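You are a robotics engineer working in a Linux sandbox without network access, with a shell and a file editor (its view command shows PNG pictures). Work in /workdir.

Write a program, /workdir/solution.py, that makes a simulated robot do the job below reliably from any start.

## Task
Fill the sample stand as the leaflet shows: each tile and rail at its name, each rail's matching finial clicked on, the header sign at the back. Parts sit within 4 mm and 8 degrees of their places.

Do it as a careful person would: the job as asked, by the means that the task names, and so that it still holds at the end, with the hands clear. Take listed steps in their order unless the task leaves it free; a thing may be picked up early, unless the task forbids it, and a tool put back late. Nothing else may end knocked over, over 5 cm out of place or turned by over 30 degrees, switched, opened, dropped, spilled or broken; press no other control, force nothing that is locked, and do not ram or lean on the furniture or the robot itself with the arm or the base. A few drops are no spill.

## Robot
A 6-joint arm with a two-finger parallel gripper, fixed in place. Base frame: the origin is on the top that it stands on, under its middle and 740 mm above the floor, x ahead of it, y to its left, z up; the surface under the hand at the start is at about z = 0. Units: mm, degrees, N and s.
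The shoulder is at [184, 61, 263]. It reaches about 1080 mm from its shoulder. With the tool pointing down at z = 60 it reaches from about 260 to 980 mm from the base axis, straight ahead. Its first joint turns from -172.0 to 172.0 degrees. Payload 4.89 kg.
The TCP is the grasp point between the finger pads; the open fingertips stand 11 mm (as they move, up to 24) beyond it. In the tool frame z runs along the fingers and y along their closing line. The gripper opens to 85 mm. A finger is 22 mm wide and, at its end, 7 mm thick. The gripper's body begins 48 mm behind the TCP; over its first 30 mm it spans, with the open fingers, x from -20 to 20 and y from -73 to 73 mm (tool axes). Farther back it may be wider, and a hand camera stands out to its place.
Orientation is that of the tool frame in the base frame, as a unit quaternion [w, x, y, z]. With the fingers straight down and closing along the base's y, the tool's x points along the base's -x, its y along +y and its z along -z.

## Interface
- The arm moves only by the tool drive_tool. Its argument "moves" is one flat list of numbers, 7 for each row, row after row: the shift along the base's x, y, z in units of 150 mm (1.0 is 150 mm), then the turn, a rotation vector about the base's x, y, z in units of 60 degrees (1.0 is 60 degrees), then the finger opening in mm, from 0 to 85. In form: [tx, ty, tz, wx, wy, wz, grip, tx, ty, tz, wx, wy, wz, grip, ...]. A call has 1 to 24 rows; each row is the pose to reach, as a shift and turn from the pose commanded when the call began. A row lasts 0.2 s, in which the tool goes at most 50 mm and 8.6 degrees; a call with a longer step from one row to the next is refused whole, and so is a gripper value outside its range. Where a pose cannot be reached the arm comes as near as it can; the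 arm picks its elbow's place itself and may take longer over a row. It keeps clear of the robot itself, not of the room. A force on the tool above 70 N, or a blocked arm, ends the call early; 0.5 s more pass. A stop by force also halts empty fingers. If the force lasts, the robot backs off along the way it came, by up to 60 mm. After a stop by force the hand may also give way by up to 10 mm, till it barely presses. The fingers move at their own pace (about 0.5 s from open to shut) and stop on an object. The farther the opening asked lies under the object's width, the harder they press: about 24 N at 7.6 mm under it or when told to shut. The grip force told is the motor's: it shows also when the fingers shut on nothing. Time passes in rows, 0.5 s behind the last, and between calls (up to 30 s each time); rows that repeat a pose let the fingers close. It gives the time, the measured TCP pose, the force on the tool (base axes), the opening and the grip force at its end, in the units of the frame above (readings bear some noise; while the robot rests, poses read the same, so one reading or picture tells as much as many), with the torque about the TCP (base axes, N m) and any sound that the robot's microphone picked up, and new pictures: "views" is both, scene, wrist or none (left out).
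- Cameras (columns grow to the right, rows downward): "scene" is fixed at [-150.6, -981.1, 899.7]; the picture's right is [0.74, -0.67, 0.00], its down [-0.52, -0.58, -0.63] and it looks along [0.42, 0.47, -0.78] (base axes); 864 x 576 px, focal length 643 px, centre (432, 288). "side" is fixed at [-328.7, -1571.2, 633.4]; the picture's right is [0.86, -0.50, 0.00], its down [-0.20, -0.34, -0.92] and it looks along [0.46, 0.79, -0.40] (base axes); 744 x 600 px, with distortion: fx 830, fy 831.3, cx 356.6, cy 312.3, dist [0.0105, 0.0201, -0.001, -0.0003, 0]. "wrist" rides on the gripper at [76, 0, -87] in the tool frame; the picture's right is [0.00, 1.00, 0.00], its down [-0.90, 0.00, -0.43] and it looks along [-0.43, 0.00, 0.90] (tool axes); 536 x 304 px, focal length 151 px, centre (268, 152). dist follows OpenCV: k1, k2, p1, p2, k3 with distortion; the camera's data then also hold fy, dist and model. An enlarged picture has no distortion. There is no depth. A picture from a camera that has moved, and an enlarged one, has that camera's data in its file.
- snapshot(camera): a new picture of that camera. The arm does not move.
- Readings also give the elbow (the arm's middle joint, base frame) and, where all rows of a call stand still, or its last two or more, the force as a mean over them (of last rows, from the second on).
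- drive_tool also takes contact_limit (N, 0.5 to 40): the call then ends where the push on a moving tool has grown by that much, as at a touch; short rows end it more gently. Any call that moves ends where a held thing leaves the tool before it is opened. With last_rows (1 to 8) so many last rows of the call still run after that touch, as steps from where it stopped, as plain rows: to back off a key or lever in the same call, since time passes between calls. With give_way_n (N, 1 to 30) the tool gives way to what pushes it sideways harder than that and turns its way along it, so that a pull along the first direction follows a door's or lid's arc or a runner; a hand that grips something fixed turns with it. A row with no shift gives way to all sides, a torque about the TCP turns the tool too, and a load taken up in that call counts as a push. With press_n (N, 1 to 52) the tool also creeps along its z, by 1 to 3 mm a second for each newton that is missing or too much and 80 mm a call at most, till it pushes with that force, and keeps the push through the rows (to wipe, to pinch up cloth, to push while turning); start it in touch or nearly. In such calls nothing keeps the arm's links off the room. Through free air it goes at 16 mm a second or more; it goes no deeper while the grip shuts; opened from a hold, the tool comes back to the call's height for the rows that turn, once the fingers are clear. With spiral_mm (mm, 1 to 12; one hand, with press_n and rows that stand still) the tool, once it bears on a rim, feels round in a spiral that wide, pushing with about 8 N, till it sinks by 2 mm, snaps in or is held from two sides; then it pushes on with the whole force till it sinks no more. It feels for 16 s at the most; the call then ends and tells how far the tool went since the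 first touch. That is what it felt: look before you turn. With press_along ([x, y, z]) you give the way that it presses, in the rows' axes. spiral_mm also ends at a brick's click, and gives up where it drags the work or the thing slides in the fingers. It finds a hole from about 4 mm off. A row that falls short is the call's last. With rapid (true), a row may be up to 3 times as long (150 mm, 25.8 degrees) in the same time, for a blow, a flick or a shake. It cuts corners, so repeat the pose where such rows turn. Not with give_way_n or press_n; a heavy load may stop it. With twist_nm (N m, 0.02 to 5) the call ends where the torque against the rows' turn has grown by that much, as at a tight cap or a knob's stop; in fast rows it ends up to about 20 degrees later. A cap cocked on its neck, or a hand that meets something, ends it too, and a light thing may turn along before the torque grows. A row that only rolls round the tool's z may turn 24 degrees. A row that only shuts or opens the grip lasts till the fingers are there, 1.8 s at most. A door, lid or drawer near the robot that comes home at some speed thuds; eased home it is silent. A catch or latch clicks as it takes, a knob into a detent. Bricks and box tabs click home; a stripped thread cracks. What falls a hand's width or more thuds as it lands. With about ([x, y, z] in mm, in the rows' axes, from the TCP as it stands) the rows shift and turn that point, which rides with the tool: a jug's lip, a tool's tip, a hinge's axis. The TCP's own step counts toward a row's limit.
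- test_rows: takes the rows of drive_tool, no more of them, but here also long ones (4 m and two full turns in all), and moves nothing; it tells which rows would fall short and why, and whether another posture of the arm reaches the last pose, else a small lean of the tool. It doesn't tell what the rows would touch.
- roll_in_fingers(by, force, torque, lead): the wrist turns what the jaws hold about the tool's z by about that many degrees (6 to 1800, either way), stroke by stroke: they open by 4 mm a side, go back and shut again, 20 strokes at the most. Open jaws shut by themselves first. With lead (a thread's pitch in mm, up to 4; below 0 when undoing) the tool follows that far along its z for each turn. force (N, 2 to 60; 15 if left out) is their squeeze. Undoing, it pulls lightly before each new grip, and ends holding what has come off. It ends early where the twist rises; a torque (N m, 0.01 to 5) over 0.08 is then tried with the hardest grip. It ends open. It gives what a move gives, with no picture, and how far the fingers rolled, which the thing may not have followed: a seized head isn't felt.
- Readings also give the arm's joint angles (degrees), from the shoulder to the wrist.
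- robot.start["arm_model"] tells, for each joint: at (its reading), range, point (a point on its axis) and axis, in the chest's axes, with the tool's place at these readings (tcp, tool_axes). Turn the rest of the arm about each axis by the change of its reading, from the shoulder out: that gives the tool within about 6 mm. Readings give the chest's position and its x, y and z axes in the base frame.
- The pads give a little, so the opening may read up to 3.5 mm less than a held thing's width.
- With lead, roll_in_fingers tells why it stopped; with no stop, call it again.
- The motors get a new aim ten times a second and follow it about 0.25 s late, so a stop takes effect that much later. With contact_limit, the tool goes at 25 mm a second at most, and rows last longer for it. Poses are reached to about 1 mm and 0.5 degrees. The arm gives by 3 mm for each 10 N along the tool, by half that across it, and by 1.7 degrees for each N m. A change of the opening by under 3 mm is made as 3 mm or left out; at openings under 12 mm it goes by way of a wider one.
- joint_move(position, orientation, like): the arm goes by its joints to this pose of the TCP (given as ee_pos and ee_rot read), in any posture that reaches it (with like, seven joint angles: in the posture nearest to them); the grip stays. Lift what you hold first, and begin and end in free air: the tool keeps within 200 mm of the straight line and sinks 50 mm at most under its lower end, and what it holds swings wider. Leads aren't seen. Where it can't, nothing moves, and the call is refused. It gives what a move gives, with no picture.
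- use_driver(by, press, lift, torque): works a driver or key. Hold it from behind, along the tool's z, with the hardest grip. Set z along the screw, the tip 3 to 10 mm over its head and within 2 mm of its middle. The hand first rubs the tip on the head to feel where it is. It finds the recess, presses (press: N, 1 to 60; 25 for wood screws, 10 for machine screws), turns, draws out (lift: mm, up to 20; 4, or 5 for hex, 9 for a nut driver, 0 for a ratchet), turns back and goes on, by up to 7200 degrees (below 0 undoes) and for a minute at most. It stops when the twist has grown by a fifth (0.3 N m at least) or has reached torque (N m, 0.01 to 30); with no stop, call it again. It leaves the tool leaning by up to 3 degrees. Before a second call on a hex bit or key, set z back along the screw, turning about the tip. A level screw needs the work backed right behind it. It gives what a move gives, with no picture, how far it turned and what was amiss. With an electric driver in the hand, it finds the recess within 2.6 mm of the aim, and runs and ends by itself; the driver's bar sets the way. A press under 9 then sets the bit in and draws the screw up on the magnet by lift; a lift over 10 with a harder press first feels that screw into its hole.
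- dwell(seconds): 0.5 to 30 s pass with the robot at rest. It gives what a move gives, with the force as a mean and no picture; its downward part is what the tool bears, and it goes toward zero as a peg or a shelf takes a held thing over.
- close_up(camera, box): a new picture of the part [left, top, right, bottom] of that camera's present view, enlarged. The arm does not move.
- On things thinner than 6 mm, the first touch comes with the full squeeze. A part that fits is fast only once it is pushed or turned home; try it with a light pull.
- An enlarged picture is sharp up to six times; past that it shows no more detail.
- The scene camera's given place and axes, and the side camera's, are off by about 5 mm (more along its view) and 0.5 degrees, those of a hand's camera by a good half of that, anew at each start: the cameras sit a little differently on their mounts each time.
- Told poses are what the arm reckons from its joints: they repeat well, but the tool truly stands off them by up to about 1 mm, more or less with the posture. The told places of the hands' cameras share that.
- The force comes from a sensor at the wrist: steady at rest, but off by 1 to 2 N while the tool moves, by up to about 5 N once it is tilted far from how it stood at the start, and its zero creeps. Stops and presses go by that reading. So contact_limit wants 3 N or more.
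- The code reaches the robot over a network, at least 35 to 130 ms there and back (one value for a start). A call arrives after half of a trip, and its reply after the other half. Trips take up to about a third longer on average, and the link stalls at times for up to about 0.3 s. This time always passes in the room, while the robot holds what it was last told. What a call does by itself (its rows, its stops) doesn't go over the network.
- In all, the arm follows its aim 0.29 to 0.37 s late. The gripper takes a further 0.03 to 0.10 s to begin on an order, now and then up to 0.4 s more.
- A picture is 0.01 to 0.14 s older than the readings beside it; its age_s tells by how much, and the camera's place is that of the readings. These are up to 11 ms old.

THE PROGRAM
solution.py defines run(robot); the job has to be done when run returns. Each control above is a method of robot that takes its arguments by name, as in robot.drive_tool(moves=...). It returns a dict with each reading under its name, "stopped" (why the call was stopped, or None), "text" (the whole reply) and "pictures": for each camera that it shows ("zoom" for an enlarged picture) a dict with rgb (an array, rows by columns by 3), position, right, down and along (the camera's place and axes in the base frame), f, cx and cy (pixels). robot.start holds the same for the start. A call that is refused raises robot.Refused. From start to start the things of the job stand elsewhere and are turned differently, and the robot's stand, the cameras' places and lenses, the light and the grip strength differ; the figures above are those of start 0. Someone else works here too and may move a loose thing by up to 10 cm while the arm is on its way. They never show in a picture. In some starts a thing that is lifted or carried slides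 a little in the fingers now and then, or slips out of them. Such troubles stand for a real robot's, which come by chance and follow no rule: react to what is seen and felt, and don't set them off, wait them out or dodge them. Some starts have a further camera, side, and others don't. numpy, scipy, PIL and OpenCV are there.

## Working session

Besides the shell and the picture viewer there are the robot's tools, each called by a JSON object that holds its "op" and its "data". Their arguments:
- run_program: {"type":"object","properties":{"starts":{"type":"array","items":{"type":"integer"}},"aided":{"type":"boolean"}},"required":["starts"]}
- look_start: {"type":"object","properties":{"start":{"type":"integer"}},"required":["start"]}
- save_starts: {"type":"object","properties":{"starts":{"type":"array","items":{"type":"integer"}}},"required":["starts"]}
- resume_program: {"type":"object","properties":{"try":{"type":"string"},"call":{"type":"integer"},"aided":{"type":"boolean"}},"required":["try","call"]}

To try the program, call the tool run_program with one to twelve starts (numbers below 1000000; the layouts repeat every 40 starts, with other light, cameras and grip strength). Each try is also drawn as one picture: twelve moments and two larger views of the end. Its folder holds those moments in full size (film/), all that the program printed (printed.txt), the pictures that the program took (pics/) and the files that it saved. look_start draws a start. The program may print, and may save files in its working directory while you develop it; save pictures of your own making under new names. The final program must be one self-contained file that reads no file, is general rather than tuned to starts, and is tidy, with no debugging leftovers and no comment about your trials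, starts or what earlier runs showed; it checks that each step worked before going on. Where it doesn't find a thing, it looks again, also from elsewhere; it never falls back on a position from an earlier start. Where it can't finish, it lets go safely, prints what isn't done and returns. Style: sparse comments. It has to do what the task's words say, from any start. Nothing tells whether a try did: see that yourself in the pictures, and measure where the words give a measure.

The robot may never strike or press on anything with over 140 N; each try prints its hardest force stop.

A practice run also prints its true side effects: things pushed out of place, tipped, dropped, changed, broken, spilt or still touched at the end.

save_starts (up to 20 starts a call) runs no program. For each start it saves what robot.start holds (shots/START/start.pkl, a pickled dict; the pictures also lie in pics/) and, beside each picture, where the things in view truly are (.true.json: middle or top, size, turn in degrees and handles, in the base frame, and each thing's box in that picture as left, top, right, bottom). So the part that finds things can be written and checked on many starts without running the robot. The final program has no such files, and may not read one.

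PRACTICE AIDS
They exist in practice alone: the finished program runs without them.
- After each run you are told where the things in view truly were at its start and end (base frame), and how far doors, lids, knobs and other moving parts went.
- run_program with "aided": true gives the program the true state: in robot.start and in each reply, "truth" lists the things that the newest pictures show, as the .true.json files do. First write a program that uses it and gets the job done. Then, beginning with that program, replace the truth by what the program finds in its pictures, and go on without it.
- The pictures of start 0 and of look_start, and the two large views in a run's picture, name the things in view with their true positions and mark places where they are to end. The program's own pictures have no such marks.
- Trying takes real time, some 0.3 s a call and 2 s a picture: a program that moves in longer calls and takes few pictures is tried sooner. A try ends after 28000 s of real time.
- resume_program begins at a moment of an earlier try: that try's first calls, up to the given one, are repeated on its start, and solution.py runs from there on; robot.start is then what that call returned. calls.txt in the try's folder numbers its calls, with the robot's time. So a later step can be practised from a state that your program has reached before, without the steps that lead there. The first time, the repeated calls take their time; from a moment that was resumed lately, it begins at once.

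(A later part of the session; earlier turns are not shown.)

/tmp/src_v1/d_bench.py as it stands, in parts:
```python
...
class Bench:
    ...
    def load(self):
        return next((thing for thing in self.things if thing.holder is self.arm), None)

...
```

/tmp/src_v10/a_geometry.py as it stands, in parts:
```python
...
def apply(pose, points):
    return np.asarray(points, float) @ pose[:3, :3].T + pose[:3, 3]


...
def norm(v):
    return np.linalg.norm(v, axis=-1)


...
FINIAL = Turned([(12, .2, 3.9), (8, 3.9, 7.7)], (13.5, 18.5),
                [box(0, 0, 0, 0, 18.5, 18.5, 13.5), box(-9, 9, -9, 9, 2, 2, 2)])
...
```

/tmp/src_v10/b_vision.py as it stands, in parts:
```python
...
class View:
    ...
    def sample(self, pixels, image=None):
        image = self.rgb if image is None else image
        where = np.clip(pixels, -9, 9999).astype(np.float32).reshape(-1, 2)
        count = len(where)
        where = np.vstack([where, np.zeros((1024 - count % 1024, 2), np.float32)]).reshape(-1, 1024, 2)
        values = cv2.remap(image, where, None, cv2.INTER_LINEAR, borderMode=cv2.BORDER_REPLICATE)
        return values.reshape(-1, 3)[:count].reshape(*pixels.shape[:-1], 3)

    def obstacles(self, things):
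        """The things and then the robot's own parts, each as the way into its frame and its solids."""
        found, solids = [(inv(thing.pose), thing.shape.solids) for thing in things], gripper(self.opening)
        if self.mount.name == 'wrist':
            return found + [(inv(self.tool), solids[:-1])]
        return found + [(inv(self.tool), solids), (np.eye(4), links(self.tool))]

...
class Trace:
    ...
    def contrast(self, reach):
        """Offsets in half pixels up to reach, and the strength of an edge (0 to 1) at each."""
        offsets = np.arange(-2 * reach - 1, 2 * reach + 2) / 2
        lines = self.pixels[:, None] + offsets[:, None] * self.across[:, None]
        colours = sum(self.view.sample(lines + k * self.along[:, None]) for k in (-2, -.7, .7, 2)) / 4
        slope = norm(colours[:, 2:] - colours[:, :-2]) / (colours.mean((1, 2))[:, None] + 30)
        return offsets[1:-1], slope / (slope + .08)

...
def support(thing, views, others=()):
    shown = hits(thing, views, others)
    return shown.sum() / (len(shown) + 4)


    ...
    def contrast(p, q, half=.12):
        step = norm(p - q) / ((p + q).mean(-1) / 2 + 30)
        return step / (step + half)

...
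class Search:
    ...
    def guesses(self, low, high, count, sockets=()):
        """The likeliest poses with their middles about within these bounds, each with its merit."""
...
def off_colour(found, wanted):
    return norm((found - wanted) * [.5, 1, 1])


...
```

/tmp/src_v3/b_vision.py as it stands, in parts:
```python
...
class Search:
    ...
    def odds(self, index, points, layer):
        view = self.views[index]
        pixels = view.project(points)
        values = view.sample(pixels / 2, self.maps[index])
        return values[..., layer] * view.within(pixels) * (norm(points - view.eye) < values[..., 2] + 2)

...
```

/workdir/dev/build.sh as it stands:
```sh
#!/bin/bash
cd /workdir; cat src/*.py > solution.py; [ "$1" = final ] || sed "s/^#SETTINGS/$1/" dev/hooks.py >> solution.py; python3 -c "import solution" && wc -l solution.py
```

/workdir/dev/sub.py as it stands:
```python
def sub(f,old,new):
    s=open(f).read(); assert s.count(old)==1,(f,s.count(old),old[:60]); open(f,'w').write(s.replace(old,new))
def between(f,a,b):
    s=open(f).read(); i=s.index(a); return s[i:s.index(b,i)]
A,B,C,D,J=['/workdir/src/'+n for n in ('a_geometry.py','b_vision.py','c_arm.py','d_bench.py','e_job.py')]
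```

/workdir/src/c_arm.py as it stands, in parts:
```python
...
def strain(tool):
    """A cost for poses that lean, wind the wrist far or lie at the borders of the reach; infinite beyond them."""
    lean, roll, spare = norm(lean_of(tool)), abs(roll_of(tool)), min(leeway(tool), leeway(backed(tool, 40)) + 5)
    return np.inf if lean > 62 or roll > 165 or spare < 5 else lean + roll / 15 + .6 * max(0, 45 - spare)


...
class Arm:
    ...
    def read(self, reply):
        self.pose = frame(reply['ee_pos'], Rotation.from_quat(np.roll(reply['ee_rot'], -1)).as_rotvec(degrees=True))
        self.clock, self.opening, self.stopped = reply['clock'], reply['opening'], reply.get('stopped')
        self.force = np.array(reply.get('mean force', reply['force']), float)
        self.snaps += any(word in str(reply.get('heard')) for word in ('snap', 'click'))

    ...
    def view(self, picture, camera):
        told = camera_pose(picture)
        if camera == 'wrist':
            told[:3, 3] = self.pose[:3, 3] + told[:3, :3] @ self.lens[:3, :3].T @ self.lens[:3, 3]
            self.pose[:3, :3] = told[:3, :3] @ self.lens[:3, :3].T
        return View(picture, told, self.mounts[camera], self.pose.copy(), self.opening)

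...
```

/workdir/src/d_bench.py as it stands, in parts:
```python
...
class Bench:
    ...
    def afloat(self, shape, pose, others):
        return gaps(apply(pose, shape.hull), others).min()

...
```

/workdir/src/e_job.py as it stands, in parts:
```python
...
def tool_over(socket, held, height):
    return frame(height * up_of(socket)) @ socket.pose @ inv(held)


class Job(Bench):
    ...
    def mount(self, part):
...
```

```bash
cd /workdir; for l in 247 287 307 320 354 396; do sed -n "$((l-1)),$((l+1))p" src/b_vision.py; echo --; done; for l in 173 361; do sed -n "$((l-1)),$((l+1))p" src/d_bench.py; echo --; done; for l in 110 376 444 459; do sed -n "$((l-1)),$((l+1))p" src/e_job.py; echo --; done
```

```text
    glint = cv2.dilate(contrast(view.rgb, around, .8), np.ones((size, size)))
    return (contrast(inner, outer) - contrast(outer, far)).mean(1) + .4 * view.sample(middle, cv2.merge([glint] * 3))[:, 0]

--
        rays = unit(np.c_[(pixels - view.centre) / view.f, np.ones(len(pixels))]) @ view.pose[:3, :3].T
        depths = [entry(apply(back, view.eye), rays @ back[:3, :3].T, solids) for back, solids in view.obstacles(things)]
        depths = np.array(depths + [view.eye[2] / np.maximum(-rays[:, 2], .1)])
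--
            known = np.maximum(known, contours(before, seen))
        self.odds = plain * np.clip(np.log((novelty ** 2 + .05 ** 2) / (off_colour(found, tone) ** 2 / 3 + .12 ** 2)), -1, 1)
        self.scale = view.f / 2 / np.median(self.depth)
--
    def read(self, points, layers):
        """The soft maps' values at points in the camera's frame, or 0 where they are hidden; the last holds the odds."""
        pixels = (self.view.centre + 1 + self.view.f * points[..., :2] / np.maximum(points[..., 2:], 1)) / 2
--
            back = inv(changes.view.pose)
            middles, axes = np.float32(apply(back, places))[:, None], np.float32(back[:3, :3] @ turns).transpose(0, 2, 1)
            x, y, z = (axes * -unit(middles)).sum(2).T
--
            crowds = collections.defaultdict(itertools.count)
            order = sorted(np.argsort(-scores), key=lambda index: next(crowds[tuple(places[index, :2] // cell)]) >= keep // 5)
            best = np.repeat(order[:keep], count // keep)
--
                shown = coverage(block, view, hiding)
                yield shown + sum(support(part, [view], hiding) for part in load) / 10, shown, view.mount.name, block.pose

--
            search = Search(part, views, self.things, self.earlier)
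            found = [pose for merit, pose in search.guesses(centre - [half, half, 0], centre + [half, half, 150], 24000, sockets)
                     if merit > .35 and self.afloat(shape, pose, self.things) < 12]
--
        """The sockets in which the hand has room to put the part, the best first."""
        options = [(strain(tool_over(socket, held, 0)) + 20 * (part.shape is not FINIAL and socket.local[0, 0] < .99), socket)
                   for socket in sockets]
--
            shift = frame(socket.holder.pose[:3, :2] @ [along, aside])
            over, dipped, home = (shift @ tool_over(socket, part.local, height) for height in (depth + 4, depth - 8, -5))
            if arm.move([over], touch=5):
--
        off_reach = np.maximum(abs(norm((spots - SHOULDER)[:, :2]) - 560) - 110, 0)
        costs = 300 * odd + 2 * np.maximum(crowded, 0) + off_reach + (norm(spots - centre) + norm(spots - arm.load.middle)) / 10
        return [(-1000 * merit, spot) for spot, merit in peaks(spots, -costs / 1000, 4, 70)]
--
    def lay_down(self, part):
        """Put the held part on the bare table: as flat as the hand allows, but a finial on its foot or else its side."""
        self.unwind()
--
```

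```bash
cd /workdir; cat > /tmp/e4.py <<'E'
exec(open('/workdir/dev/sub.py').read())
sub(B,"""    glint = cv2.dilate(contrast(view.rgb, around, .8), np.ones((size, size)))
    return (contrast(inner, outer) - contrast(outer, far)).mean(1) + .4 * view.sample(middle, cv2.merge([glint] * 3))[:, 0]
""","""    glint = cv2.merge([cv2.dilate(contrast(view.rgb, around, .8), np.ones((size, size)))] * 3)
    return (contrast(inner, outer) - contrast(outer, far)).mean(1) + .4 * view.sample(middle, glint)[:, 0]
""")
sub(B,"rays @ back[:3, :3].T, solids) for back, solids in view.obstacles(things)]","rays @ back[:3, :3].T, solids)\n                  for back, solids in view.obstacles(things)]")
sub(B,"        self.odds = plain * np.clip(np.log((novelty ** 2 + .05 ** 2) / (off_colour(found, tone) ** 2 / 3 + .12 ** 2)), -1, 1)\n",
      "        odds = (novelty ** 2 + .05 ** 2) / (off_colour(found, tone) ** 2 / 3 + .12 ** 2)\n        self.odds = plain * np.clip(np.log(odds), -1, 1)\n")
sub(B,"The soft maps' values at points in the camera's frame, or 0 where they are hidden; the last holds the odds.","The soft maps' values at points in the camera's frame, 0 where they are hidden; the last holds the odds.")
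sub(B,"            middles, axes = np.float32(apply(back, places))[:, None], np.float32(back[:3, :3] @ turns).transpose(0, 2, 1)\n",
      "            middles = np.float32(apply(back, places))[:, None]\n            axes = np.float32(back[:3, :3] @ turns).transpose(0, 2, 1)\n")
sub(B,"order = sorted(np.argsort(-scores), key=lambda","order = sorted(np.argsort(-scores),\n                           key=lambda")
sub(D,"""                yield shown + sum(support(part, [view], hiding) for part in load) / 10, shown, view.mount.name, block.pose
""","""                merit = shown + sum(support(part, [view], hiding) for part in load) / 10
                yield merit, shown, view.mount.name, block.pose
""")
sub(D,"""            found = [pose for merit, pose in search.guesses(centre - [half, half, 0], centre + [half, half, 150], 24000, sockets)
                     if merit > .35 and self.afloat(shape, pose, self.things) < 12]
""","""            guesses = search.guesses(centre - [half, half, 0], centre + [half, half, 150], 24000, sockets)
            found = [pose for merit, pose in guesses if merit > .35 and self.afloat(shape, pose, self.things) < 12]
""")
sub(J,"""        options = [(strain(tool_over(socket, held, 0)) + 20 * (part.shape is not FINIAL and socket.local[0, 0] < .99), socket)
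                   for socket in sockets]
""","""        turning = 0 if part.shape is FINIAL else 20
        options = [(strain(tool_over(socket, held, 0)) + turning * (socket.local[0, 0] < .99), socket)
                   for socket in sockets]
""")
sub(J,"over, dipped, home = (shift @ tool_over(socket, part.local, height) for height in (depth + 4, depth - 8, -5))","over, dipped, home = (shift @ tool_over(socket, part.local, up) for up in (depth + 4, depth - 8, -5))")
sub(J,"""        costs = 300 * odd + 2 * np.maximum(crowded, 0) + off_reach + (norm(spots - centre) + norm(spots - arm.load.middle)) / 10
""","""        detour = norm(spots - centre) + norm(spots - arm.load.middle)
        costs = 300 * odd + 2 * np.maximum(crowded, 0) + off_reach + detour / 10
""")
sub(J,"Put the held part on the bare table: as flat as the hand allows, but a finial on its foot or else its side.","Put the held part on the bare table: as flat as the hand allows, but a finial on its foot or its side.")
E
python3 /tmp/e4.py; awk 'length>120{print FILENAME":"FNR": "length}' src/*.py; dev/build.sh ""; rm -rf /tmp/src_v11; cp -r src /tmp/src_v11
```

```text
2234 solution.py
```

{"op": "run_program", "data": {"starts": [115,130,131,132,133,134,135,136,137,138,139,140], "aided": true}}

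```text
start 115: the program ran to its end; ended at 769 s after 565 calls; force stops 0; side effects: none; picture: runs/036_start115/film.png
truly, at the start (base frame, mm): sample stand middle [314.0, 418.0, 45.0], turned -93.0 degrees; blue enamel tile middle [305.0, 677.0, 47.0], turned -90.0 degrees; red enamel tile middle [365.0, 773.0, 47.0], turned -90.0 degrees; cream enamel tile middle [245.0, 677.0, 47.0], turned -90.0 degrees; green enamel tile middle [245.0, 773.0, 47.0], turned -90.0 degrees; black enamel tile middle [365.0, 677.0, 47.0], turned -90.0 degrees; yellow enamel tile middle [305.0, 773.0, 47.0], turned -90.0 degrees; header sign middle [420.0, 725.0, 49.0], turned -90.0 degrees; brass rail sample middle [391.0, 131.0, 56.0], turned -83.0 degrees; copper rail sample middle [398.0, 77.0, 56.0], turned -83.0 degrees; nickel rail sample middle [384.0, 186.0, 56.0], turned -83.0 degrees; brass finial middle [367.0, -57.0, 16.0], turned 17.0 degrees; copper finial middle [290.0, 174.0, 25.0], turned 97.0 degrees; nickel finial middle [98.0, 186.0, 16.0], turned 163.0 degrees; stand leaflet middle [575.0, 150.0, 133.0], turned -90.0 degrees; rail board middle [342.0, 125.0, 15.0], turned -83.0 degrees
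truly, at the end (base frame, mm): sample stand middle [314.0, 418.0, 45.0], turned -93.0 degrees; blue enamel tile middle [268.0, 545.0, 46.0], turned -93.0 degrees; red enamel tile middle [266.0, 476.0, 46.0], turned -93.0 degrees; cream enamel tile middle [262.0, 406.0, 46.0], turned -93.0 degrees; green enamel tile middle [324.0, 543.0, 70.0], turned -93.0 degrees; black enamel tile middle [321.0, 473.0, 70.0], turned -93.0 degrees; yellow enamel tile middle [317.0, 403.0, 70.0], turned -93.0 degrees; header sign middle [378.0, 470.0, 112.0], turned -93.0 degrees; brass rail sample middle [254.0, 306.0, 55.0], turned -93.0 degrees; copper rail sample middle [308.0, 303.0, 55.0], turned -93.0 degrees; nickel rail sample middle [362.0, 301.0, 55.0], turned -93.0 degrees; brass finial middle [254.0, 306.0, 106.0], turned 100.0 degrees; copper finial middle [308.0, 303.0, 106.0], turned 108.0 degrees; nickel finial middle [362.0, 301.0, 106.0], turned 89.0 degrees; tile board middle [320.0, 725.0, 14.0], turned -90.0 degrees; rail board middle [342.0, 125.0, 15.0], turned -83.0 degrees
The stand is filled.
[769] END real 953 cpu 145

start 130: the program ran to its end; ended at 761 s after 465 calls; force stops 0; side effects: none; picture: runs/036_start130/film.png
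truly, at the start (base frame, mm): sample stand middle [308.0, -483.0, 45.0], turned -89.0 degrees; blue enamel tile middle [305.0, -223.0, 47.0], turned -90.0 degrees; red enamel tile middle [365.0, -127.0, 47.0], turned -90.0 degrees; cream enamel tile middle [245.0, -223.0, 47.0], turned -90.0 degrees; green enamel tile middle [245.0, -127.0, 47.0], turned -90.0 degrees; black enamel tile middle [365.0, -223.0, 47.0], turned -90.0 degrees; yellow enamel tile middle [305.0, -127.0, 47.0], turned -90.0 degrees; header sign middle [420.0, -175.0, 49.0], turned -90.0 degrees; brass rail sample middle [370.0, -770.0, 56.0], turned -90.0 degrees; copper rail sample middle [370.0, -825.0, 56.0], turned -90.0 degrees; nickel rail sample middle [370.0, -715.0, 56.0], turned -90.0 degrees; brass finial middle [275.0, -825.0, 25.0], turned 90.0 degrees; copper finial middle [169.0, -727.0, 16.0], turned 164.0 degrees; nickel finial middle [275.0, -770.0, 25.0], turned 90.0 degrees; rail board middle [320.0, -770.0, 15.0], turned -90.0 degrees
truly, at the end (base frame, mm): sample stand middle [308.0, -483.0, 45.0], turned -89.0 degrees; blue enamel tile middle [255.0, -359.0, 46.0], turned -89.0 degrees; red enamel tile middle [256.0, -429.0, 46.0], turned -89.0 degrees; cream enamel tile middle [257.0, -498.0, 46.0], turned -89.0 degrees; green enamel tile middle [310.0, -358.0, 70.0], turned -89.0 degrees; black enamel tile middle [311.0, -428.0, 70.0], turned -89.0 degrees; yellow enamel tile middle [312.0, -499.0, 70.0], turned -89.0 degrees; header sign middle [367.0, -428.0, 112.0], turned -89.0 degrees; brass rail sample middle [255.0, -599.0, 55.0], turned -87.0 degrees; copper rail sample middle [309.0, -598.0, 55.0], turned -88.0 degrees; nickel rail sample middle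 [363.0, -597.0, 55.0], turned -90.0 degrees; brass finial middle [255.0, -599.0, 106.0], turned 91.0 degrees; copper finial middle [309.0, -598.0, 106.0], turned -177.0 degrees; nickel finial middle [363.0, -597.0, 106.0], turned 101.0 degrees; tile board middle [320.0, -175.0, 14.0], turned -90.0 degrees; rail board middle [320.0, -770.0, 15.0], turned -90.0 degrees
copper finial: it is not where it was
The stand is filled.
[761] END real 1001 cpu 177

start 131: the program ran to its end; ended at 654 s after 401 calls; force stops 0; side effects: none; picture: runs/036_start131/film.png
truly, at the start (base frame, mm): sample stand middle [522.0, -319.0, 45.0], turned -176.0 degrees; blue enamel tile middle [774.0, -308.0, 47.0], turned 179.0 degrees; red enamel tile middle [868.0, -371.0, 47.0], turned 179.0 degrees; cream enamel tile middle [775.0, -248.0, 47.0], turned 179.0 degrees; green enamel tile middle [871.0, -251.0, 47.0], turned 179.0 degrees; black enamel tile middle [772.0, -368.0, 47.0], turned 179.0 degrees; yellow enamel tile middle [869.0, -311.0, 47.0], turned 179.0 degrees; header sign middle [819.0, -425.0, 49.0], turned 179.0 degrees; brass rail sample middle [230.0, -370.0, 56.0], turned -180.0 degrees; copper rail sample middle [175.0, -370.0, 56.0], turned -180.0 degrees; nickel rail sample middle [285.0, -370.0, 56.0], turned -180.0 degrees; brass finial middle [203.0, -273.0, 25.0], turned -59.0 degrees; copper finial middle [328.0, -162.0, 16.0], turned 21.0 degrees; nickel finial middle [263.0, -152.0, 16.0], turned 167.0 degrees; rail board middle [230.0, -320.0, 15.0], turned 180.0 degrees; stand leaflet middle [212.0, -564.0, 133.0], turned -178.0 degrees
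truly, at the end (base frame, mm): sample stand middle [522.0, -319.0, 45.0], turned -176.0 degrees; blue enamel tile middle [644.0, -261.0, 46.0], turned -176.0 degrees; red enamel tile middle [574.0, -265.0, 46.0], turned -176.0 degrees; cream enamel tile middle [504.0, -269.0, 46.0], turned -176.0 degrees; green enamel tile middle [647.0, -315.0, 70.0], turned -177.0 degrees; black enamel tile middle [577.0, -319.0, 70.0], turned -176.0 degrees; yellow enamel tile middle [507.0, -324.0, 70.0], turned -176.0 degrees; header sign middle [581.0, -377.0, 112.0], turned -176.0 degrees; brass rail sample middle [404.0, -272.0, 55.0], turned -177.0 degrees; copper rail sample middle [408.0, -326.0, 55.0], turned -177.0 degrees; nickel rail sample middle [411.0, -380.0, 55.0], turned -176.0 degrees; brass finial middle [404.0, -272.0, 106.0], turned -34.0 degrees; copper finial middle [408.0, -326.0, 106.0], turned 22.0 degrees; nickel finial middle [411.0, -380.0, 106.0], turned -174.0 degrees; tile board middle [821.0, -325.0, 14.0], turned 179.0 degrees; rail board middle [230.0, -320.0, 15.0], turned -180.0 degrees
The stand is filled.
[654] END real 876 cpu 133

start 132: the program ran to its end; ended at 771 s after 457 calls; force stops 0; side effects: none; picture: runs/036_start132/film.png
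truly, at the start (base frame, mm): sample stand middle [314.0, -479.0, 45.0], turned -92.0 degrees; blue enamel tile middle [305.0, -223.0, 47.0], turned -90.0 degrees; red enamel tile middle [365.0, -127.0, 47.0], turned -90.0 degrees; cream enamel tile middle [245.0, -223.0, 47.0], turned -90.0 degrees; green enamel tile middle [245.0, -127.0, 47.0], turned -90.0 degrees; black enamel tile middle [365.0, -223.0, 47.0], turned -90.0 degrees; yellow enamel tile middle [305.0, -127.0, 47.0], turned -90.0 degrees; header sign middle [420.0, -175.0, 49.0], turned -90.0 degrees; brass rail sample middle [370.0, -770.0, 56.0], turned -90.0 degrees; copper rail sample middle [370.0, -825.0, 56.0], turned -90.0 degrees; nickel rail sample middle [370.0, -715.0, 56.0], turned -90.0 degrees; brass finial middle [300.0, -848.0, 25.0], turned 95.0 degrees; copper finial middle [111.0, -701.0, 16.0], turned 60.0 degrees; nickel finial middle [275.0, -770.0, 25.0], turned 90.0 degrees; tile board middle [320.0, -175.0, 14.0], turned -90.0 degrees
truly, at the end (base frame, mm): sample stand middle [314.0, -479.0, 45.0], turned -92.0 degrees; blue enamel tile middle [268.0, -353.0, 46.0], turned -91.0 degrees; red enamel tile middle [265.0, -423.0, 46.0], turned -91.0 degrees; cream enamel tile middle [263.0, -493.0, 46.0], turned -92.0 degrees; green enamel tile middle [323.0, -354.0, 70.0], turned -91.0 degrees; black enamel tile middle [320.0, -425.0, 70.0], turned -91.0 degrees; yellow enamel tile middle [318.0, -495.0, 70.0], turned -92.0 degrees; header sign middle [376.0, -426.0, 112.0], turned -92.0 degrees; brass rail sample middle [257.0, -592.0, 55.0], turned -93.0 degrees; copper rail sample middle [311.0, -594.0, 55.0], turned -91.0 degrees; nickel rail sample middle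 [365.0, -596.0, 55.0], turned -92.0 degrees; brass finial middle [257.0, -592.0, 106.0], turned 92.0 degrees; copper finial middle [311.0, -594.0, 106.0], turned 73.0 degrees; nickel finial middle [365.0, -596.0, 106.0], turned 102.0 degrees; tile board middle [320.0, -175.0, 14.0], turned -90.0 degrees; stand leaflet middle [558.0, -726.0, 133.0], turned -94.0 degrees
The stand is filled.
[771] END real 975 cpu 164

start 133: the program ran to its end; ended at 776 s after 481 calls; force stops 0; side effects: none; picture: runs/036_start133/film.png
truly, at the start (base frame, mm): sample stand middle [529.0, -312.0, 45.0], turned -178.0 degrees; blue enamel tile middle [777.0, -305.0, 47.0], turned 180.0 degrees; red enamel tile middle [873.0, -365.0, 47.0], turned 180.0 degrees; cream enamel tile middle [777.0, -245.0, 47.0], turned 180.0 degrees; green enamel tile middle [873.0, -245.0, 47.0], turned 180.0 degrees; black enamel tile middle [777.0, -365.0, 47.0], turned 180.0 degrees; yellow enamel tile middle [873.0, -305.0, 47.0], turned 180.0 degrees; header sign middle [825.0, -420.0, 49.0], turned 180.0 degrees; brass rail sample middle [230.0, -388.0, 56.0], turned -179.0 degrees; copper rail sample middle [175.0, -389.0, 56.0], turned -179.0 degrees; nickel rail sample middle [285.0, -386.0, 56.0], turned -179.0 degrees; brass finial middle [175.0, -186.0, 16.0], turned 171.0 degrees; copper finial middle [283.0, -291.0, 25.0], turned 1.0 degrees; nickel finial middle [310.0, -120.0, 16.0], turned -85.0 degrees
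truly, at the end (base frame, mm): sample stand middle [529.0, -312.0, 45.0], turned -178.0 degrees; blue enamel tile middle [652.0, -256.0, 46.0], turned -178.0 degrees; red enamel tile middle [583.0, -260.0, 46.0], turned -178.0 degrees; cream enamel tile middle [512.0, -262.0, 46.0], turned -177.0 degrees; green enamel tile middle [654.0, -311.0, 70.0], turned -178.0 degrees; black enamel tile middle [584.0, -315.0, 70.0], turned -178.0 degrees; yellow enamel tile middle [514.0, -317.0, 70.0], turned -178.0 degrees; header sign middle [587.0, -370.0, 112.0], turned -178.0 degrees; brass rail sample middle [413.0, -263.0, 55.0], turned -178.0 degrees; copper rail sample middle [415.0, -317.0, 55.0], turned -167.0 degrees; nickel rail sample middle [416.0, -371.0, 55.0], turned -177.0 degrees; brass finial middle [413.0, -263.0, 106.0], turned 151.0 degrees; copper finial middle [415.0, -317.0, 106.0], turned 21.0 degrees; nickel finial middle [416.0, -371.0, 106.0], turned -82.0 degrees; tile board middle [825.0, -320.0, 14.0], turned -180.0 degrees; rail board middle [229.0, -338.0, 15.0], turned -179.0 degrees
cream tile: it slipped out of the fingers
The stand is filled.
[776] END real 950 cpu 168

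start 134: the program ran to its end; ended at 707 s after 456 calls; force stops 0; side effects: none; picture: runs/036_start134/film.png
truly, at the start (base frame, mm): sample stand middle [520.0, -300.0, 45.0], turned 180.0 degrees; blue enamel tile middle [769.0, -322.0, 47.0], turned -178.0 degrees; red enamel tile middle [867.0, -380.0, 47.0], turned -178.0 degrees; cream enamel tile middle [768.0, -262.0, 47.0], turned -178.0 degrees; green enamel tile middle [864.0, -260.0, 47.0], turned -178.0 degrees; black enamel tile middle [771.0, -382.0, 47.0], turned -178.0 degrees; yellow enamel tile middle [865.0, -320.0, 47.0], turned -178.0 degrees; header sign middle [821.0, -436.0, 49.0], turned -178.0 degrees; brass rail sample middle [230.0, -370.0, 56.0], turned -180.0 degrees; copper rail sample middle [175.0, -370.0, 56.0], turned -180.0 degrees; nickel rail sample middle [285.0, -370.0, 56.0], turned -180.0 degrees; brass finial middle [32.0, -387.0, 16.0], turned -166.0 degrees; copper finial middle [339.0, -287.0, 18.0], turned 80.0 degrees; nickel finial middle [294.0, -145.0, 16.0], turned 120.0 degrees; rail board middle [230.0, -320.0, 15.0], turned -180.0 degrees
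truly, at the end (base frame, mm): sample stand middle [520.0, -300.0, 45.0], turned -180.0 degrees; blue enamel tile middle [645.0, -249.0, 46.0], turned 180.0 degrees; red enamel tile middle [575.0, -249.0, 46.0], turned 180.0 degrees; cream enamel tile middle [505.0, -249.0, 46.0], turned -180.0 degrees; green enamel tile middle [645.0, -304.0, 70.0], turned 180.0 degrees; black enamel tile middle [575.0, -304.0, 70.0], turned -180.0 degrees; yellow enamel tile middle [505.0, -304.0, 70.0], turned 180.0 degrees; header sign middle [575.0, -360.0, 112.0], turned -180.0 degrees; brass rail sample middle [405.0, -246.0, 55.0], turned -180.0 degrees; copper rail sample middle [405.0, -300.0, 55.0], turned -179.0 degrees; nickel rail sample middle [405.0, -354.0, 55.0], turned -179.0 degrees; brass finial middle [405.0, -246.0, 106.0], turned -46.0 degrees; copper finial middle [405.0, -300.0, 106.0], turned 159.0 degrees; nickel finial middle [405.0, -354.0, 106.0], turned 131.0 degrees; tile board middle [818.0, -336.0, 14.0], turned -178.0 degrees; rail board middle [230.0, -320.0, 15.0], turned -180.0 degrees
The stand is filled.
[707] END real 921 cpu 143

start 135: the program ran to its end; ended at 672 s after 397 calls; force stops 0; side effects: none; picture: runs/036_start135/film.png
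truly, at the start (base frame, mm): sample stand middle [518.0, -306.0, 45.0], turned 178.0 degrees; blue enamel tile middle [777.0, -305.0, 47.0], turned 180.0 degrees; red enamel tile middle [873.0, -365.0, 47.0], turned 180.0 degrees; cream enamel tile middle [777.0, -245.0, 47.0], turned 180.0 degrees; green enamel tile middle [873.0, -245.0, 47.0], turned 180.0 degrees; black enamel tile middle [777.0, -365.0, 47.0], turned 180.0 degrees; yellow enamel tile middle [873.0, -305.0, 47.0], turned 180.0 degrees; header sign middle [825.0, -420.0, 49.0], turned 180.0 degrees; brass rail sample middle [216.0, -382.0, 56.0], turned -175.0 degrees; copper rail sample middle [161.0, -386.0, 56.0], turned -175.0 degrees; nickel rail sample middle [270.0, -377.0, 56.0], turned -175.0 degrees; brass finial middle [153.0, -291.0, 25.0], turned 5.0 degrees; copper finial middle [327.0, -151.0, 16.0], turned -109.0 degrees; nickel finial middle [259.0, -173.0, 16.0], turned -69.0 degrees; tile board middle [825.0, -320.0, 14.0], turned 180.0 degrees
truly, at the end (base frame, mm): sample stand middle [518.0, -306.0, 45.0], turned 178.0 degrees; blue enamel tile middle [645.0, -259.0, 46.0], turned 178.0 degrees; red enamel tile middle [575.0, -257.0, 46.0], turned 178.0 degrees; cream enamel tile middle [505.0, -254.0, 46.0], turned 178.0 degrees; green enamel tile middle [643.0, -314.0, 70.0], turned 178.0 degrees; black enamel tile middle [573.0, -312.0, 70.0], turned 178.0 degrees; yellow enamel tile middle [503.0, -309.0, 70.0], turned 178.0 degrees; header sign middle [571.0, -368.0, 112.0], turned 178.0 degrees; brass rail sample middle [405.0, -248.0, 55.0], turned 177.0 degrees; copper rail sample middle [403.0, -302.0, 55.0], turned 178.0 degrees; nickel rail sample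 middle [401.0, -356.0, 55.0], turned 179.0 degrees; brass finial middle [405.0, -248.0, 106.0], turned 62.0 degrees; copper finial middle [403.0, -302.0, 106.0], turned -110.0 degrees; nickel finial middle [401.0, -356.0, 106.0], turned -54.0 degrees; tile board middle [825.0, -320.0, 14.0], turned -180.0 degrees; rail board middle [212.0, -332.0, 15.0], turned -175.0 degrees
The stand is filled.
[672] END real 869 cpu 130

start 136: the program ran to its end; ended at 687 s after 427 calls; force stops 0; side effects: none; picture: runs/036_start136/film.png
truly, at the start (base frame, mm): sample stand middle [300.0, -480.0, 45.0], turned -90.0 degrees; blue enamel tile middle [305.0, -223.0, 47.0], turned -90.0 degrees; red enamel tile middle [365.0, -127.0, 47.0], turned -90.0 degrees; cream enamel tile middle [245.0, -223.0, 47.0], turned -90.0 degrees; green enamel tile middle [245.0, -127.0, 47.0], turned -90.0 degrees; black enamel tile middle [365.0, -223.0, 47.0], turned -90.0 degrees; yellow enamel tile middle [305.0, -127.0, 47.0], turned -90.0 degrees; header sign middle [420.0, -175.0, 49.0], turned -90.0 degrees; brass rail sample middle [370.0, -770.0, 56.0], turned -90.0 degrees; copper rail sample middle [370.0, -825.0, 56.0], turned -90.0 degrees; nickel rail sample middle [370.0, -715.0, 56.0], turned -90.0 degrees; brass finial middle [281.0, -937.0, 16.0], turned 0.0 degrees; copper finial middle [177.0, -734.0, 16.0], turned 137.0 degrees; nickel finial middle [275.0, -770.0, 25.0], turned 90.0 degrees; tile board middle [320.0, -175.0, 14.0], turned -90.0 degrees
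truly, at the end (base frame, mm): sample stand middle [300.0, -480.0, 45.0], turned -90.0 degrees; blue enamel tile middle [249.0, -355.0, 46.0], turned -89.0 degrees; red enamel tile middle [249.0, -425.0, 46.0], turned -89.0 degrees; cream enamel tile middle [249.0, -495.0, 46.0], turned -90.0 degrees; green enamel tile middle [304.0, -355.0, 70.0], turned -89.0 degrees; black enamel tile middle [304.0, -425.0, 70.0], turned -89.0 degrees; yellow enamel tile middle [304.0, -495.0, 70.0], turned -90.0 degrees; header sign middle [360.0, -425.0, 112.0], turned -90.0 degrees; brass rail sample middle [246.0, -595.0, 55.0], turned -90.0 degrees; copper rail sample middle [300.0, -595.0, 55.0], turned -90.0 degrees; nickel rail sample middle [354.0, -595.0, 55.0], turned -91.0 degrees; brass finial middle [246.0, -595.0, 106.0], turned -16.0 degrees; copper finial middle [300.0, -595.0, 106.0], turned 152.0 degrees; nickel finial middle [354.0, -595.0, 106.0], turned 98.0 degrees; tile board middle [320.0, -175.0, 14.0], turned -90.0 degrees; rail board middle [320.0, -770.0, 15.0], turned -90.0 degrees
The stand is filled.
[686] END real 928 cpu 158

start 137: the program ran to its end; ended at 633 s after 412 calls; force stops 0; side effects: none; picture: runs/036_start137/film.png
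truly, at the start (base frame, mm): sample stand middle [518.0, -217.0, 45.0], turned 175.0 degrees; blue enamel tile middle [777.0, -205.0, 47.0], turned 180.0 degrees; red enamel tile middle [873.0, -265.0, 47.0], turned 180.0 degrees; cream enamel tile middle [777.0, -145.0, 47.0], turned 180.0 degrees; green enamel tile middle [873.0, -145.0, 47.0], turned 180.0 degrees; black enamel tile middle [777.0, -265.0, 47.0], turned 180.0 degrees; yellow enamel tile middle [873.0, -205.0, 47.0], turned 180.0 degrees; header sign middle [825.0, -320.0, 49.0], turned 180.0 degrees; brass rail sample middle [230.0, -270.0, 56.0], turned -180.0 degrees; copper rail sample middle [175.0, -270.0, 56.0], turned -180.0 degrees; nickel rail sample middle [285.0, -270.0, 56.0], turned -180.0 degrees; brass finial middle [91.0, -297.0, 16.0], turned 88.0 degrees; copper finial middle [343.0, -25.0, 16.0], turned -144.0 degrees; nickel finial middle [230.0, -175.0, 25.0], turned 0.0 degrees; stand leaflet middle [284.0, -450.0, 133.0], turned 174.0 degrees; rail board middle [230.0, -220.0, 15.0], turned 180.0 degrees
truly, at the end (base frame, mm): sample stand middle [518.0, -217.0, 45.0], turned 175.0 degrees; blue enamel tile middle [647.0, -177.0, 46.0], turned 175.0 degrees; red enamel tile middle [577.0, -170.0, 46.0], turned 175.0 degrees; cream enamel tile middle [508.0, -165.0, 46.0], turned 175.0 degrees; green enamel tile middle [643.0, -231.0, 70.0], turned 175.0 degrees; black enamel tile middle [573.0, -225.0, 70.0], turned 175.0 degrees; yellow enamel tile middle [503.0, -219.0, 70.0], turned 175.0 degrees; header sign middle [568.0, -282.0, 112.0], turned 175.0 degrees; brass rail sample middle [408.0, -153.0, 55.0], turned 176.0 degrees; copper rail sample middle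 [403.0, -207.0, 55.0], turned 176.0 degrees; nickel rail sample middle [400.0, -261.0, 55.0], turned 176.0 degrees; brass finial middle [408.0, -153.0, 106.0], turned 84.0 degrees; copper finial middle [403.0, -207.0, 106.0], turned -158.0 degrees; nickel finial middle [400.0, -261.0, 106.0], turned 10.0 degrees; tile board middle [825.0, -220.0, 14.0], turned 180.0 degrees; rail board middle [230.0, -220.0, 15.0], turned 180.0 degrees
The stand is filled.
[633] END real 811 cpu 120

start 138: the program ran to its end; ended at 668 s after 416 calls; force stops 0; side effects: none; picture: runs/036_start138/film.png
truly, at the start (base frame, mm): sample stand middle [523.0, -219.0, 45.0], turned -178.0 degrees; blue enamel tile middle [772.0, -218.0, 47.0], turned 179.0 degrees; red enamel tile middle [867.0, -279.0, 47.0], turned 179.0 degrees; cream enamel tile middle [773.0, -158.0, 47.0], turned 179.0 degrees; green enamel tile middle [869.0, -159.0, 47.0], turned 179.0 degrees; black enamel tile middle [771.0, -278.0, 47.0], turned 179.0 degrees; yellow enamel tile middle [868.0, -219.0, 47.0], turned 179.0 degrees; header sign middle [819.0, -333.0, 49.0], turned 179.0 degrees; brass rail sample middle [236.0, -272.0, 56.0], turned -179.0 degrees; copper rail sample middle [181.0, -274.0, 56.0], turned -179.0 degrees; nickel rail sample middle [291.0, -271.0, 56.0], turned -179.0 degrees; brass finial middle [44.0, -281.0, 16.0], turned -28.0 degrees; copper finial middle [319.0, -145.0, 25.0], turned 139.0 degrees; nickel finial middle [347.0, -69.0, 16.0], turned -83.0 degrees; tile board middle [820.0, -233.0, 14.0], turned 179.0 degrees
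truly, at the end (base frame, mm): sample stand middle [523.0, -219.0, 45.0], turned -178.0 degrees; blue enamel tile middle [646.0, -163.0, 46.0], turned -178.0 degrees; red enamel tile middle [575.0, -166.0, 46.0], turned -178.0 degrees; cream enamel tile middle [506.0, -168.0, 46.0], turned -178.0 degrees; green enamel tile middle [648.0, -219.0, 70.0], turned -178.0 degrees; black enamel tile middle [577.0, -221.0, 70.0], turned -178.0 degrees; yellow enamel tile middle [508.0, -223.0, 70.0], turned -178.0 degrees; header sign middle [579.0, -276.0, 112.0], turned -178.0 degrees; brass rail sample middle [406.0, -168.0, 55.0], turned -179.0 degrees; copper rail sample middle [408.0, -222.0, 55.0], turned -178.0 degrees; nickel rail sample middle [410.0, -276.0, 55.0], turned -178.0 degrees; brass finial middle [406.0, -168.0, 106.0], turned -34.0 degrees; copper finial middle [408.0, -222.0, 106.0], turned 137.0 degrees; nickel finial middle [410.0, -276.0, 106.0], turned -104.0 degrees; tile board middle [820.0, -233.0, 14.0], turned 179.0 degrees; rail board middle [235.0, -222.0, 15.0], turned -179.0 degrees
The stand is filled.
[668] END real 836 cpu 123

start 139: the program ran to its end; ended at 625 s after 386 calls; force stops 0; side effects: none; picture: runs/036_start139/film.png
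truly, at the start (base frame, mm): sample stand middle [527.0, -311.0, 45.0], turned -180.0 degrees; blue enamel tile middle [777.0, -305.0, 47.0], turned 180.0 degrees; red enamel tile middle [873.0, -365.0, 47.0], turned 180.0 degrees; cream enamel tile middle [777.0, -245.0, 47.0], turned 180.0 degrees; green enamel tile middle [873.0, -245.0, 47.0], turned 180.0 degrees; black enamel tile middle [777.0, -365.0, 47.0], turned 180.0 degrees; yellow enamel tile middle [873.0, -305.0, 47.0], turned 180.0 degrees; header sign middle [825.0, -420.0, 49.0], turned 180.0 degrees; brass rail sample middle [230.0, -370.0, 56.0], turned -180.0 degrees; copper rail sample middle [175.0, -370.0, 56.0], turned -180.0 degrees; nickel rail sample middle [285.0, -370.0, 56.0], turned -180.0 degrees; brass finial middle [175.0, -275.0, 25.0], turned 0.0 degrees; copper finial middle [321.0, -246.0, 25.0], turned 127.0 degrees; nickel finial middle [325.0, -159.0, 16.0], turned 11.0 degrees
truly, at the end (base frame, mm): sample stand middle [527.0, -311.0, 45.0], turned -180.0 degrees; blue enamel tile middle [651.0, -259.0, 46.0], turned 180.0 degrees; red enamel tile middle [582.0, -259.0, 46.0], turned -180.0 degrees; cream enamel tile middle [511.0, -260.0, 46.0], turned -179.0 degrees; green enamel tile middle [652.0, -314.0, 70.0], turned -180.0 degrees; black enamel tile middle [582.0, -315.0, 70.0], turned -180.0 degrees; yellow enamel tile middle [512.0, -314.0, 70.0], turned -180.0 degrees; header sign middle [583.0, -370.0, 112.0], turned -180.0 degrees; brass rail sample middle [411.0, -257.0, 55.0], turned -179.0 degrees; copper rail sample middle [412.0, -311.0, 55.0], turned 178.0 degrees; nickel rail sample middle [412.0, -365.0, 55.0], turned -179.0 degrees; brass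 finial middle [411.0, -257.0, 106.0], turned 31.0 degrees; copper finial middle [412.0, -311.0, 106.0], turned 137.0 degrees; nickel finial middle [412.0, -365.0, 106.0], turned 13.0 degrees; tile board middle [825.0, -320.0, 14.0], turned 180.0 degrees; rail board middle [230.0, -320.0, 15.0], turned 180.0 degrees
The stand is filled.
[625] END real 798 cpu 118

start 140: the program ran to its end; ended at 666 s after 420 calls; force stops 0; side effects: none; picture: runs/036_start140/film.png
truly, at the start (base frame, mm): sample stand middle [527.0, -322.0, 45.0], turned -178.0 degrees; blue enamel tile middle [777.0, -305.0, 47.0], turned 180.0 degrees; red enamel tile middle [873.0, -365.0, 47.0], turned 180.0 degrees; cream enamel tile middle [777.0, -245.0, 47.0], turned 180.0 degrees; green enamel tile middle [873.0, -245.0, 47.0], turned 180.0 degrees; black enamel tile middle [777.0, -365.0, 47.0], turned 180.0 degrees; yellow enamel tile middle [873.0, -305.0, 47.0], turned 180.0 degrees; header sign middle [825.0, -420.0, 49.0], turned 180.0 degrees; brass rail sample middle [210.0, -381.0, 56.0], turned -176.0 degrees; copper rail sample middle [155.0, -385.0, 56.0], turned -176.0 degrees; nickel rail sample middle [265.0, -376.0, 56.0], turned -176.0 degrees; brass finial middle [119.0, -286.0, 25.0], turned 114.0 degrees; copper finial middle [293.0, -242.0, 25.0], turned -12.0 degrees; nickel finial middle [312.0, -99.0, 16.0], turned 9.0 degrees; tile board middle [825.0, -320.0, 14.0], turned 180.0 degrees; rail board middle [206.0, -331.0, 15.0], turned -176.0 degrees
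truly, at the end (base frame, mm): sample stand middle [527.0, -322.0, 45.0], turned -178.0 degrees; blue enamel tile middle [650.0, -267.0, 46.0], turned -178.0 degrees; red enamel tile middle [580.0, -269.0, 46.0], turned -178.0 degrees; cream enamel tile middle [510.0, -272.0, 46.0], turned -178.0 degrees; green enamel tile middle [652.0, -322.0, 70.0], turned -178.0 degrees; black enamel tile middle [582.0, -324.0, 70.0], turned -178.0 degrees; yellow enamel tile middle [512.0, -326.0, 70.0], turned -178.0 degrees; header sign middle [584.0, -380.0, 112.0], turned -178.0 degrees; brass rail sample middle [410.0, -271.0, 55.0], turned -177.0 degrees; copper rail sample middle [412.0, -325.0, 55.0], turned -178.0 degrees; nickel rail sample middle [413.0, -379.0, 55.0], turned -178.0 degrees; brass finial middle [410.0, -271.0, 106.0], turned 162.0 degrees; copper finial middle [412.0, -325.0, 106.0], turned 3.0 degrees; nickel finial middle [413.0, -379.0, 106.0], turned 4.0 degrees; tile board middle [825.0, -320.0, 14.0], turned -180.0 degrees; rail board middle [206.0, -331.0, 15.0], turned -176.0 degrees
The stand is filled.
[666] END real 887 cpu 130
```

```bash
cd /workdir; diff -r src /tmp/src_v11 && echo same; grep -v " fit \|^     " runs/036_start133/trace.txt | grep "copper" | cut -c1-200; echo; grep -v " fit \|^     " runs/035_start127/trace.txt | grep "brass" | cut -c1-200; python3 - <<'E'
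import pickle
for run,name in (('036_start133','copper rail'),('035_start127','brass rail')):
    L=pickle.load(open(f'/workdir/runs/{run}/log.pkl','rb')); last=None
    for e in L:
        for t in e['truth'] or []:
            if name in t['name'] and (t['yaw'])!=last:
                last=t['yaw']; print(run, round(e['clock']), e['who'], t['centre'], t['yaw'], t['tilt'])
print([t for t in L[-1]['truth'] if 'rail s' in t['name']][:1])
E
```

```text
same
[119] named ['header sign [ -0. 101.] [ 2.27 -0.31 -0.28]', 'yellow tile [-48. -15.] [2.32 0.56 2.1 ]', 'black tile [48. 45.] [ 1.72  0.09 -0.03]', 'green tile [-48. -75.] [ 2.31 -0.74  0.42]', 'cream
[464] plan copper rail to stand width (20, 34) tcp in part [-0.   -0.   80.02] [ 0.  0. -1.] lean [ 0.03  0.07 -0.  ] roll -4 room 14.8
[474] fetched copper rail o 20.0
[481] sight copper rail True over seat [-0.09 -0.07 51.52] yaw 0.1 up [-0.07 -0.03] 1.00 lean [-0.04  0.01  0.  ] roll 29
[489] sits copper rail stand True [0.05 0.04 0.  ] yaw 0.0 up [ 0.   -0.01] 1.00 TRUE [414.0, -317.0, 55.0] yaw -166.0 tilt 0
[652] examine copper finial 2.08 87 merit 1.25 sup 0.83 [ 282.35 -291.17   28.07] [0.01 0.01 1.  ] TRUE [283.0, -291.0, 25.0] yaw 1.0 tilt 0
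[652] plan copper finial to copper rail width (27.0, 41.0) tcp in part [ 0.    0.   32.14] [-0. -0. -1.] lean [-0.53  0.3   0.  ] roll 4 room 8.8
[678] fetched copper finial o 26.3
[684] sight copper finial True over seat [ 0.25 -0.44 36.75] yaw 0.2 up [-0.33 -0.59] 1.00 lean [ 0.03  0.04 -0.  ] roll -1
[693] sits copper finial copper rail True [ 0.55 -0.34  0.  ] yaw -0.0 up [-0.21 -0.16] 1.00 TRUE [415.0, -317.0, 106.0] yaw 21.0 tilt 0
[773] sits copper finial copper rail True [ 0.37 -0.5   0.  ] yaw -0.0 up [-0.11 -0.09] 1.00 TRUE [415.0, -317.0, 106.0] yaw 21.0 tilt 0

[116] named ['header sign [  0. 101.] [ 2.24 -0.29 -0.29]', 'yellow tile [-48. -15.] [2.29 0.6  2.01]', 'black tile [48. 45.] [ 1.71  0.15 -0.02]', 'green tile [-48. -75.] [ 2.3 -0.7  0.4]', 'cream ti
[611] plan brass rail to stand width (20, 34) tcp in part [-0.   -0.   80.02] [ 0.  0. -1.] lean [ 0.05  0.06 -0.  ] roll 6 room 25.0
[620] fetched brass rail o 20.0
[625] sight brass rail True over seat [ 0.88 -0.06 51.35] yaw 0.2 up [-0.17  0.2 ] 1.00 lean [ 0.1  -0.04  0.  ] roll 30
[631] sits brass rail stand True [-0.1   0.02  0.  ] yaw 0.0 up [ 0.13 -0.52] 1.00 TRUE [401.0, -269.0, 55.0] yaw -171.0 tilt 0
[810] examine brass finial 1.88 105 merit 1.18 sup 0.7 [  79.97 -313.65   18.34] [-0.01 -0.02  1.  ] TRUE [79.0, -314.0, 16.0] yaw -91.0 tilt 0
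[810] plan brass finial to brass rail width (27.0, 41.0) tcp in part [-0.91 -3.41 31.68] [ 0.07  0.25 -0.97] lean [-3.41 13.64  0.  ] roll 60 room 5.6
[831] fetched brass finial o 26.4
[839] sight brass finial True over seat [-0.26 -0.25 37.1 ] yaw -0.2 up [-0.19 -0.53] 1.00 lean [-13.01  -8.49   0.  ] roll 1
[847] sits brass finial brass rail True [-0.1   0.04  0.  ] yaw 0.0 up [-0.17  0.05] 1.00 TRUE [401.0, -269.0, 106.0] yaw 15.0 tilt 0
[858] sits brass finial brass rail True [-0.1   0.26  0.  ] yaw -0.0 up [0.04 0.46] 1.00 TRUE [401.0, -269.0, 106.0] yaw 15.0 tilt 0
036_start133 0 __init__ [175.0, -389.0, 56.0] -179.0 0
036_start133 481 sight [415.0, -317.0, 106.0] -166.0 0
036_start133 693 leave [415.0, -317.0, 55.0] -167.0 0
035_start127 0 __init__ [230.0, -370.0, 56.0] -180.0 0
035_start127 581 sight [230.0, -370.0, 56.0] 180.0 0
035_start127 625 sight [400.0, -269.0, 106.0] -171.0 0
035_start127 847 leave [401.0, -269.0, 55.0] -170.0 0
[{'name': 'brass rail sample', 'centre': [401.0, -269.0, 55.0], 'size': [20.0, 20.0, 90.0], 'yaw': -170.0, 'tilt': 0, 'foot_top_z': [10.0, 100.0]}]
```

```bash
cd /workdir; dev/build.sh final; grep -n "truth\|open(\|pickle\|hooks" solution.py; tail -14 solution.py; md5sum solution.py; cp solution.py /tmp/final_v11.py
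```

```text
2072 solution.py
            arm.move([raised(arm.aim, 15 - arm.aim[2, 3])], touch=4)
            self.release(None)
        arm.move(self.way_up(arm.aim, 200, arm.opening) or [at_least(arm.aim, 200)])


def run(robot):
    job = Job(robot)
    for step in (job.do, job.stand_clear):
        try:
            step()
        except Exception as trouble:
            print(f'Given up: {trouble}')
    left = [part.name for part in job.parts if not job.is_home(part)] if job.surveyed else ['all parts']
    print('Not in place: ' + ', '.join(left) if left else 'The stand is filled.')
9e51f390275e31e5561a9821f6267d38  solution.py
```

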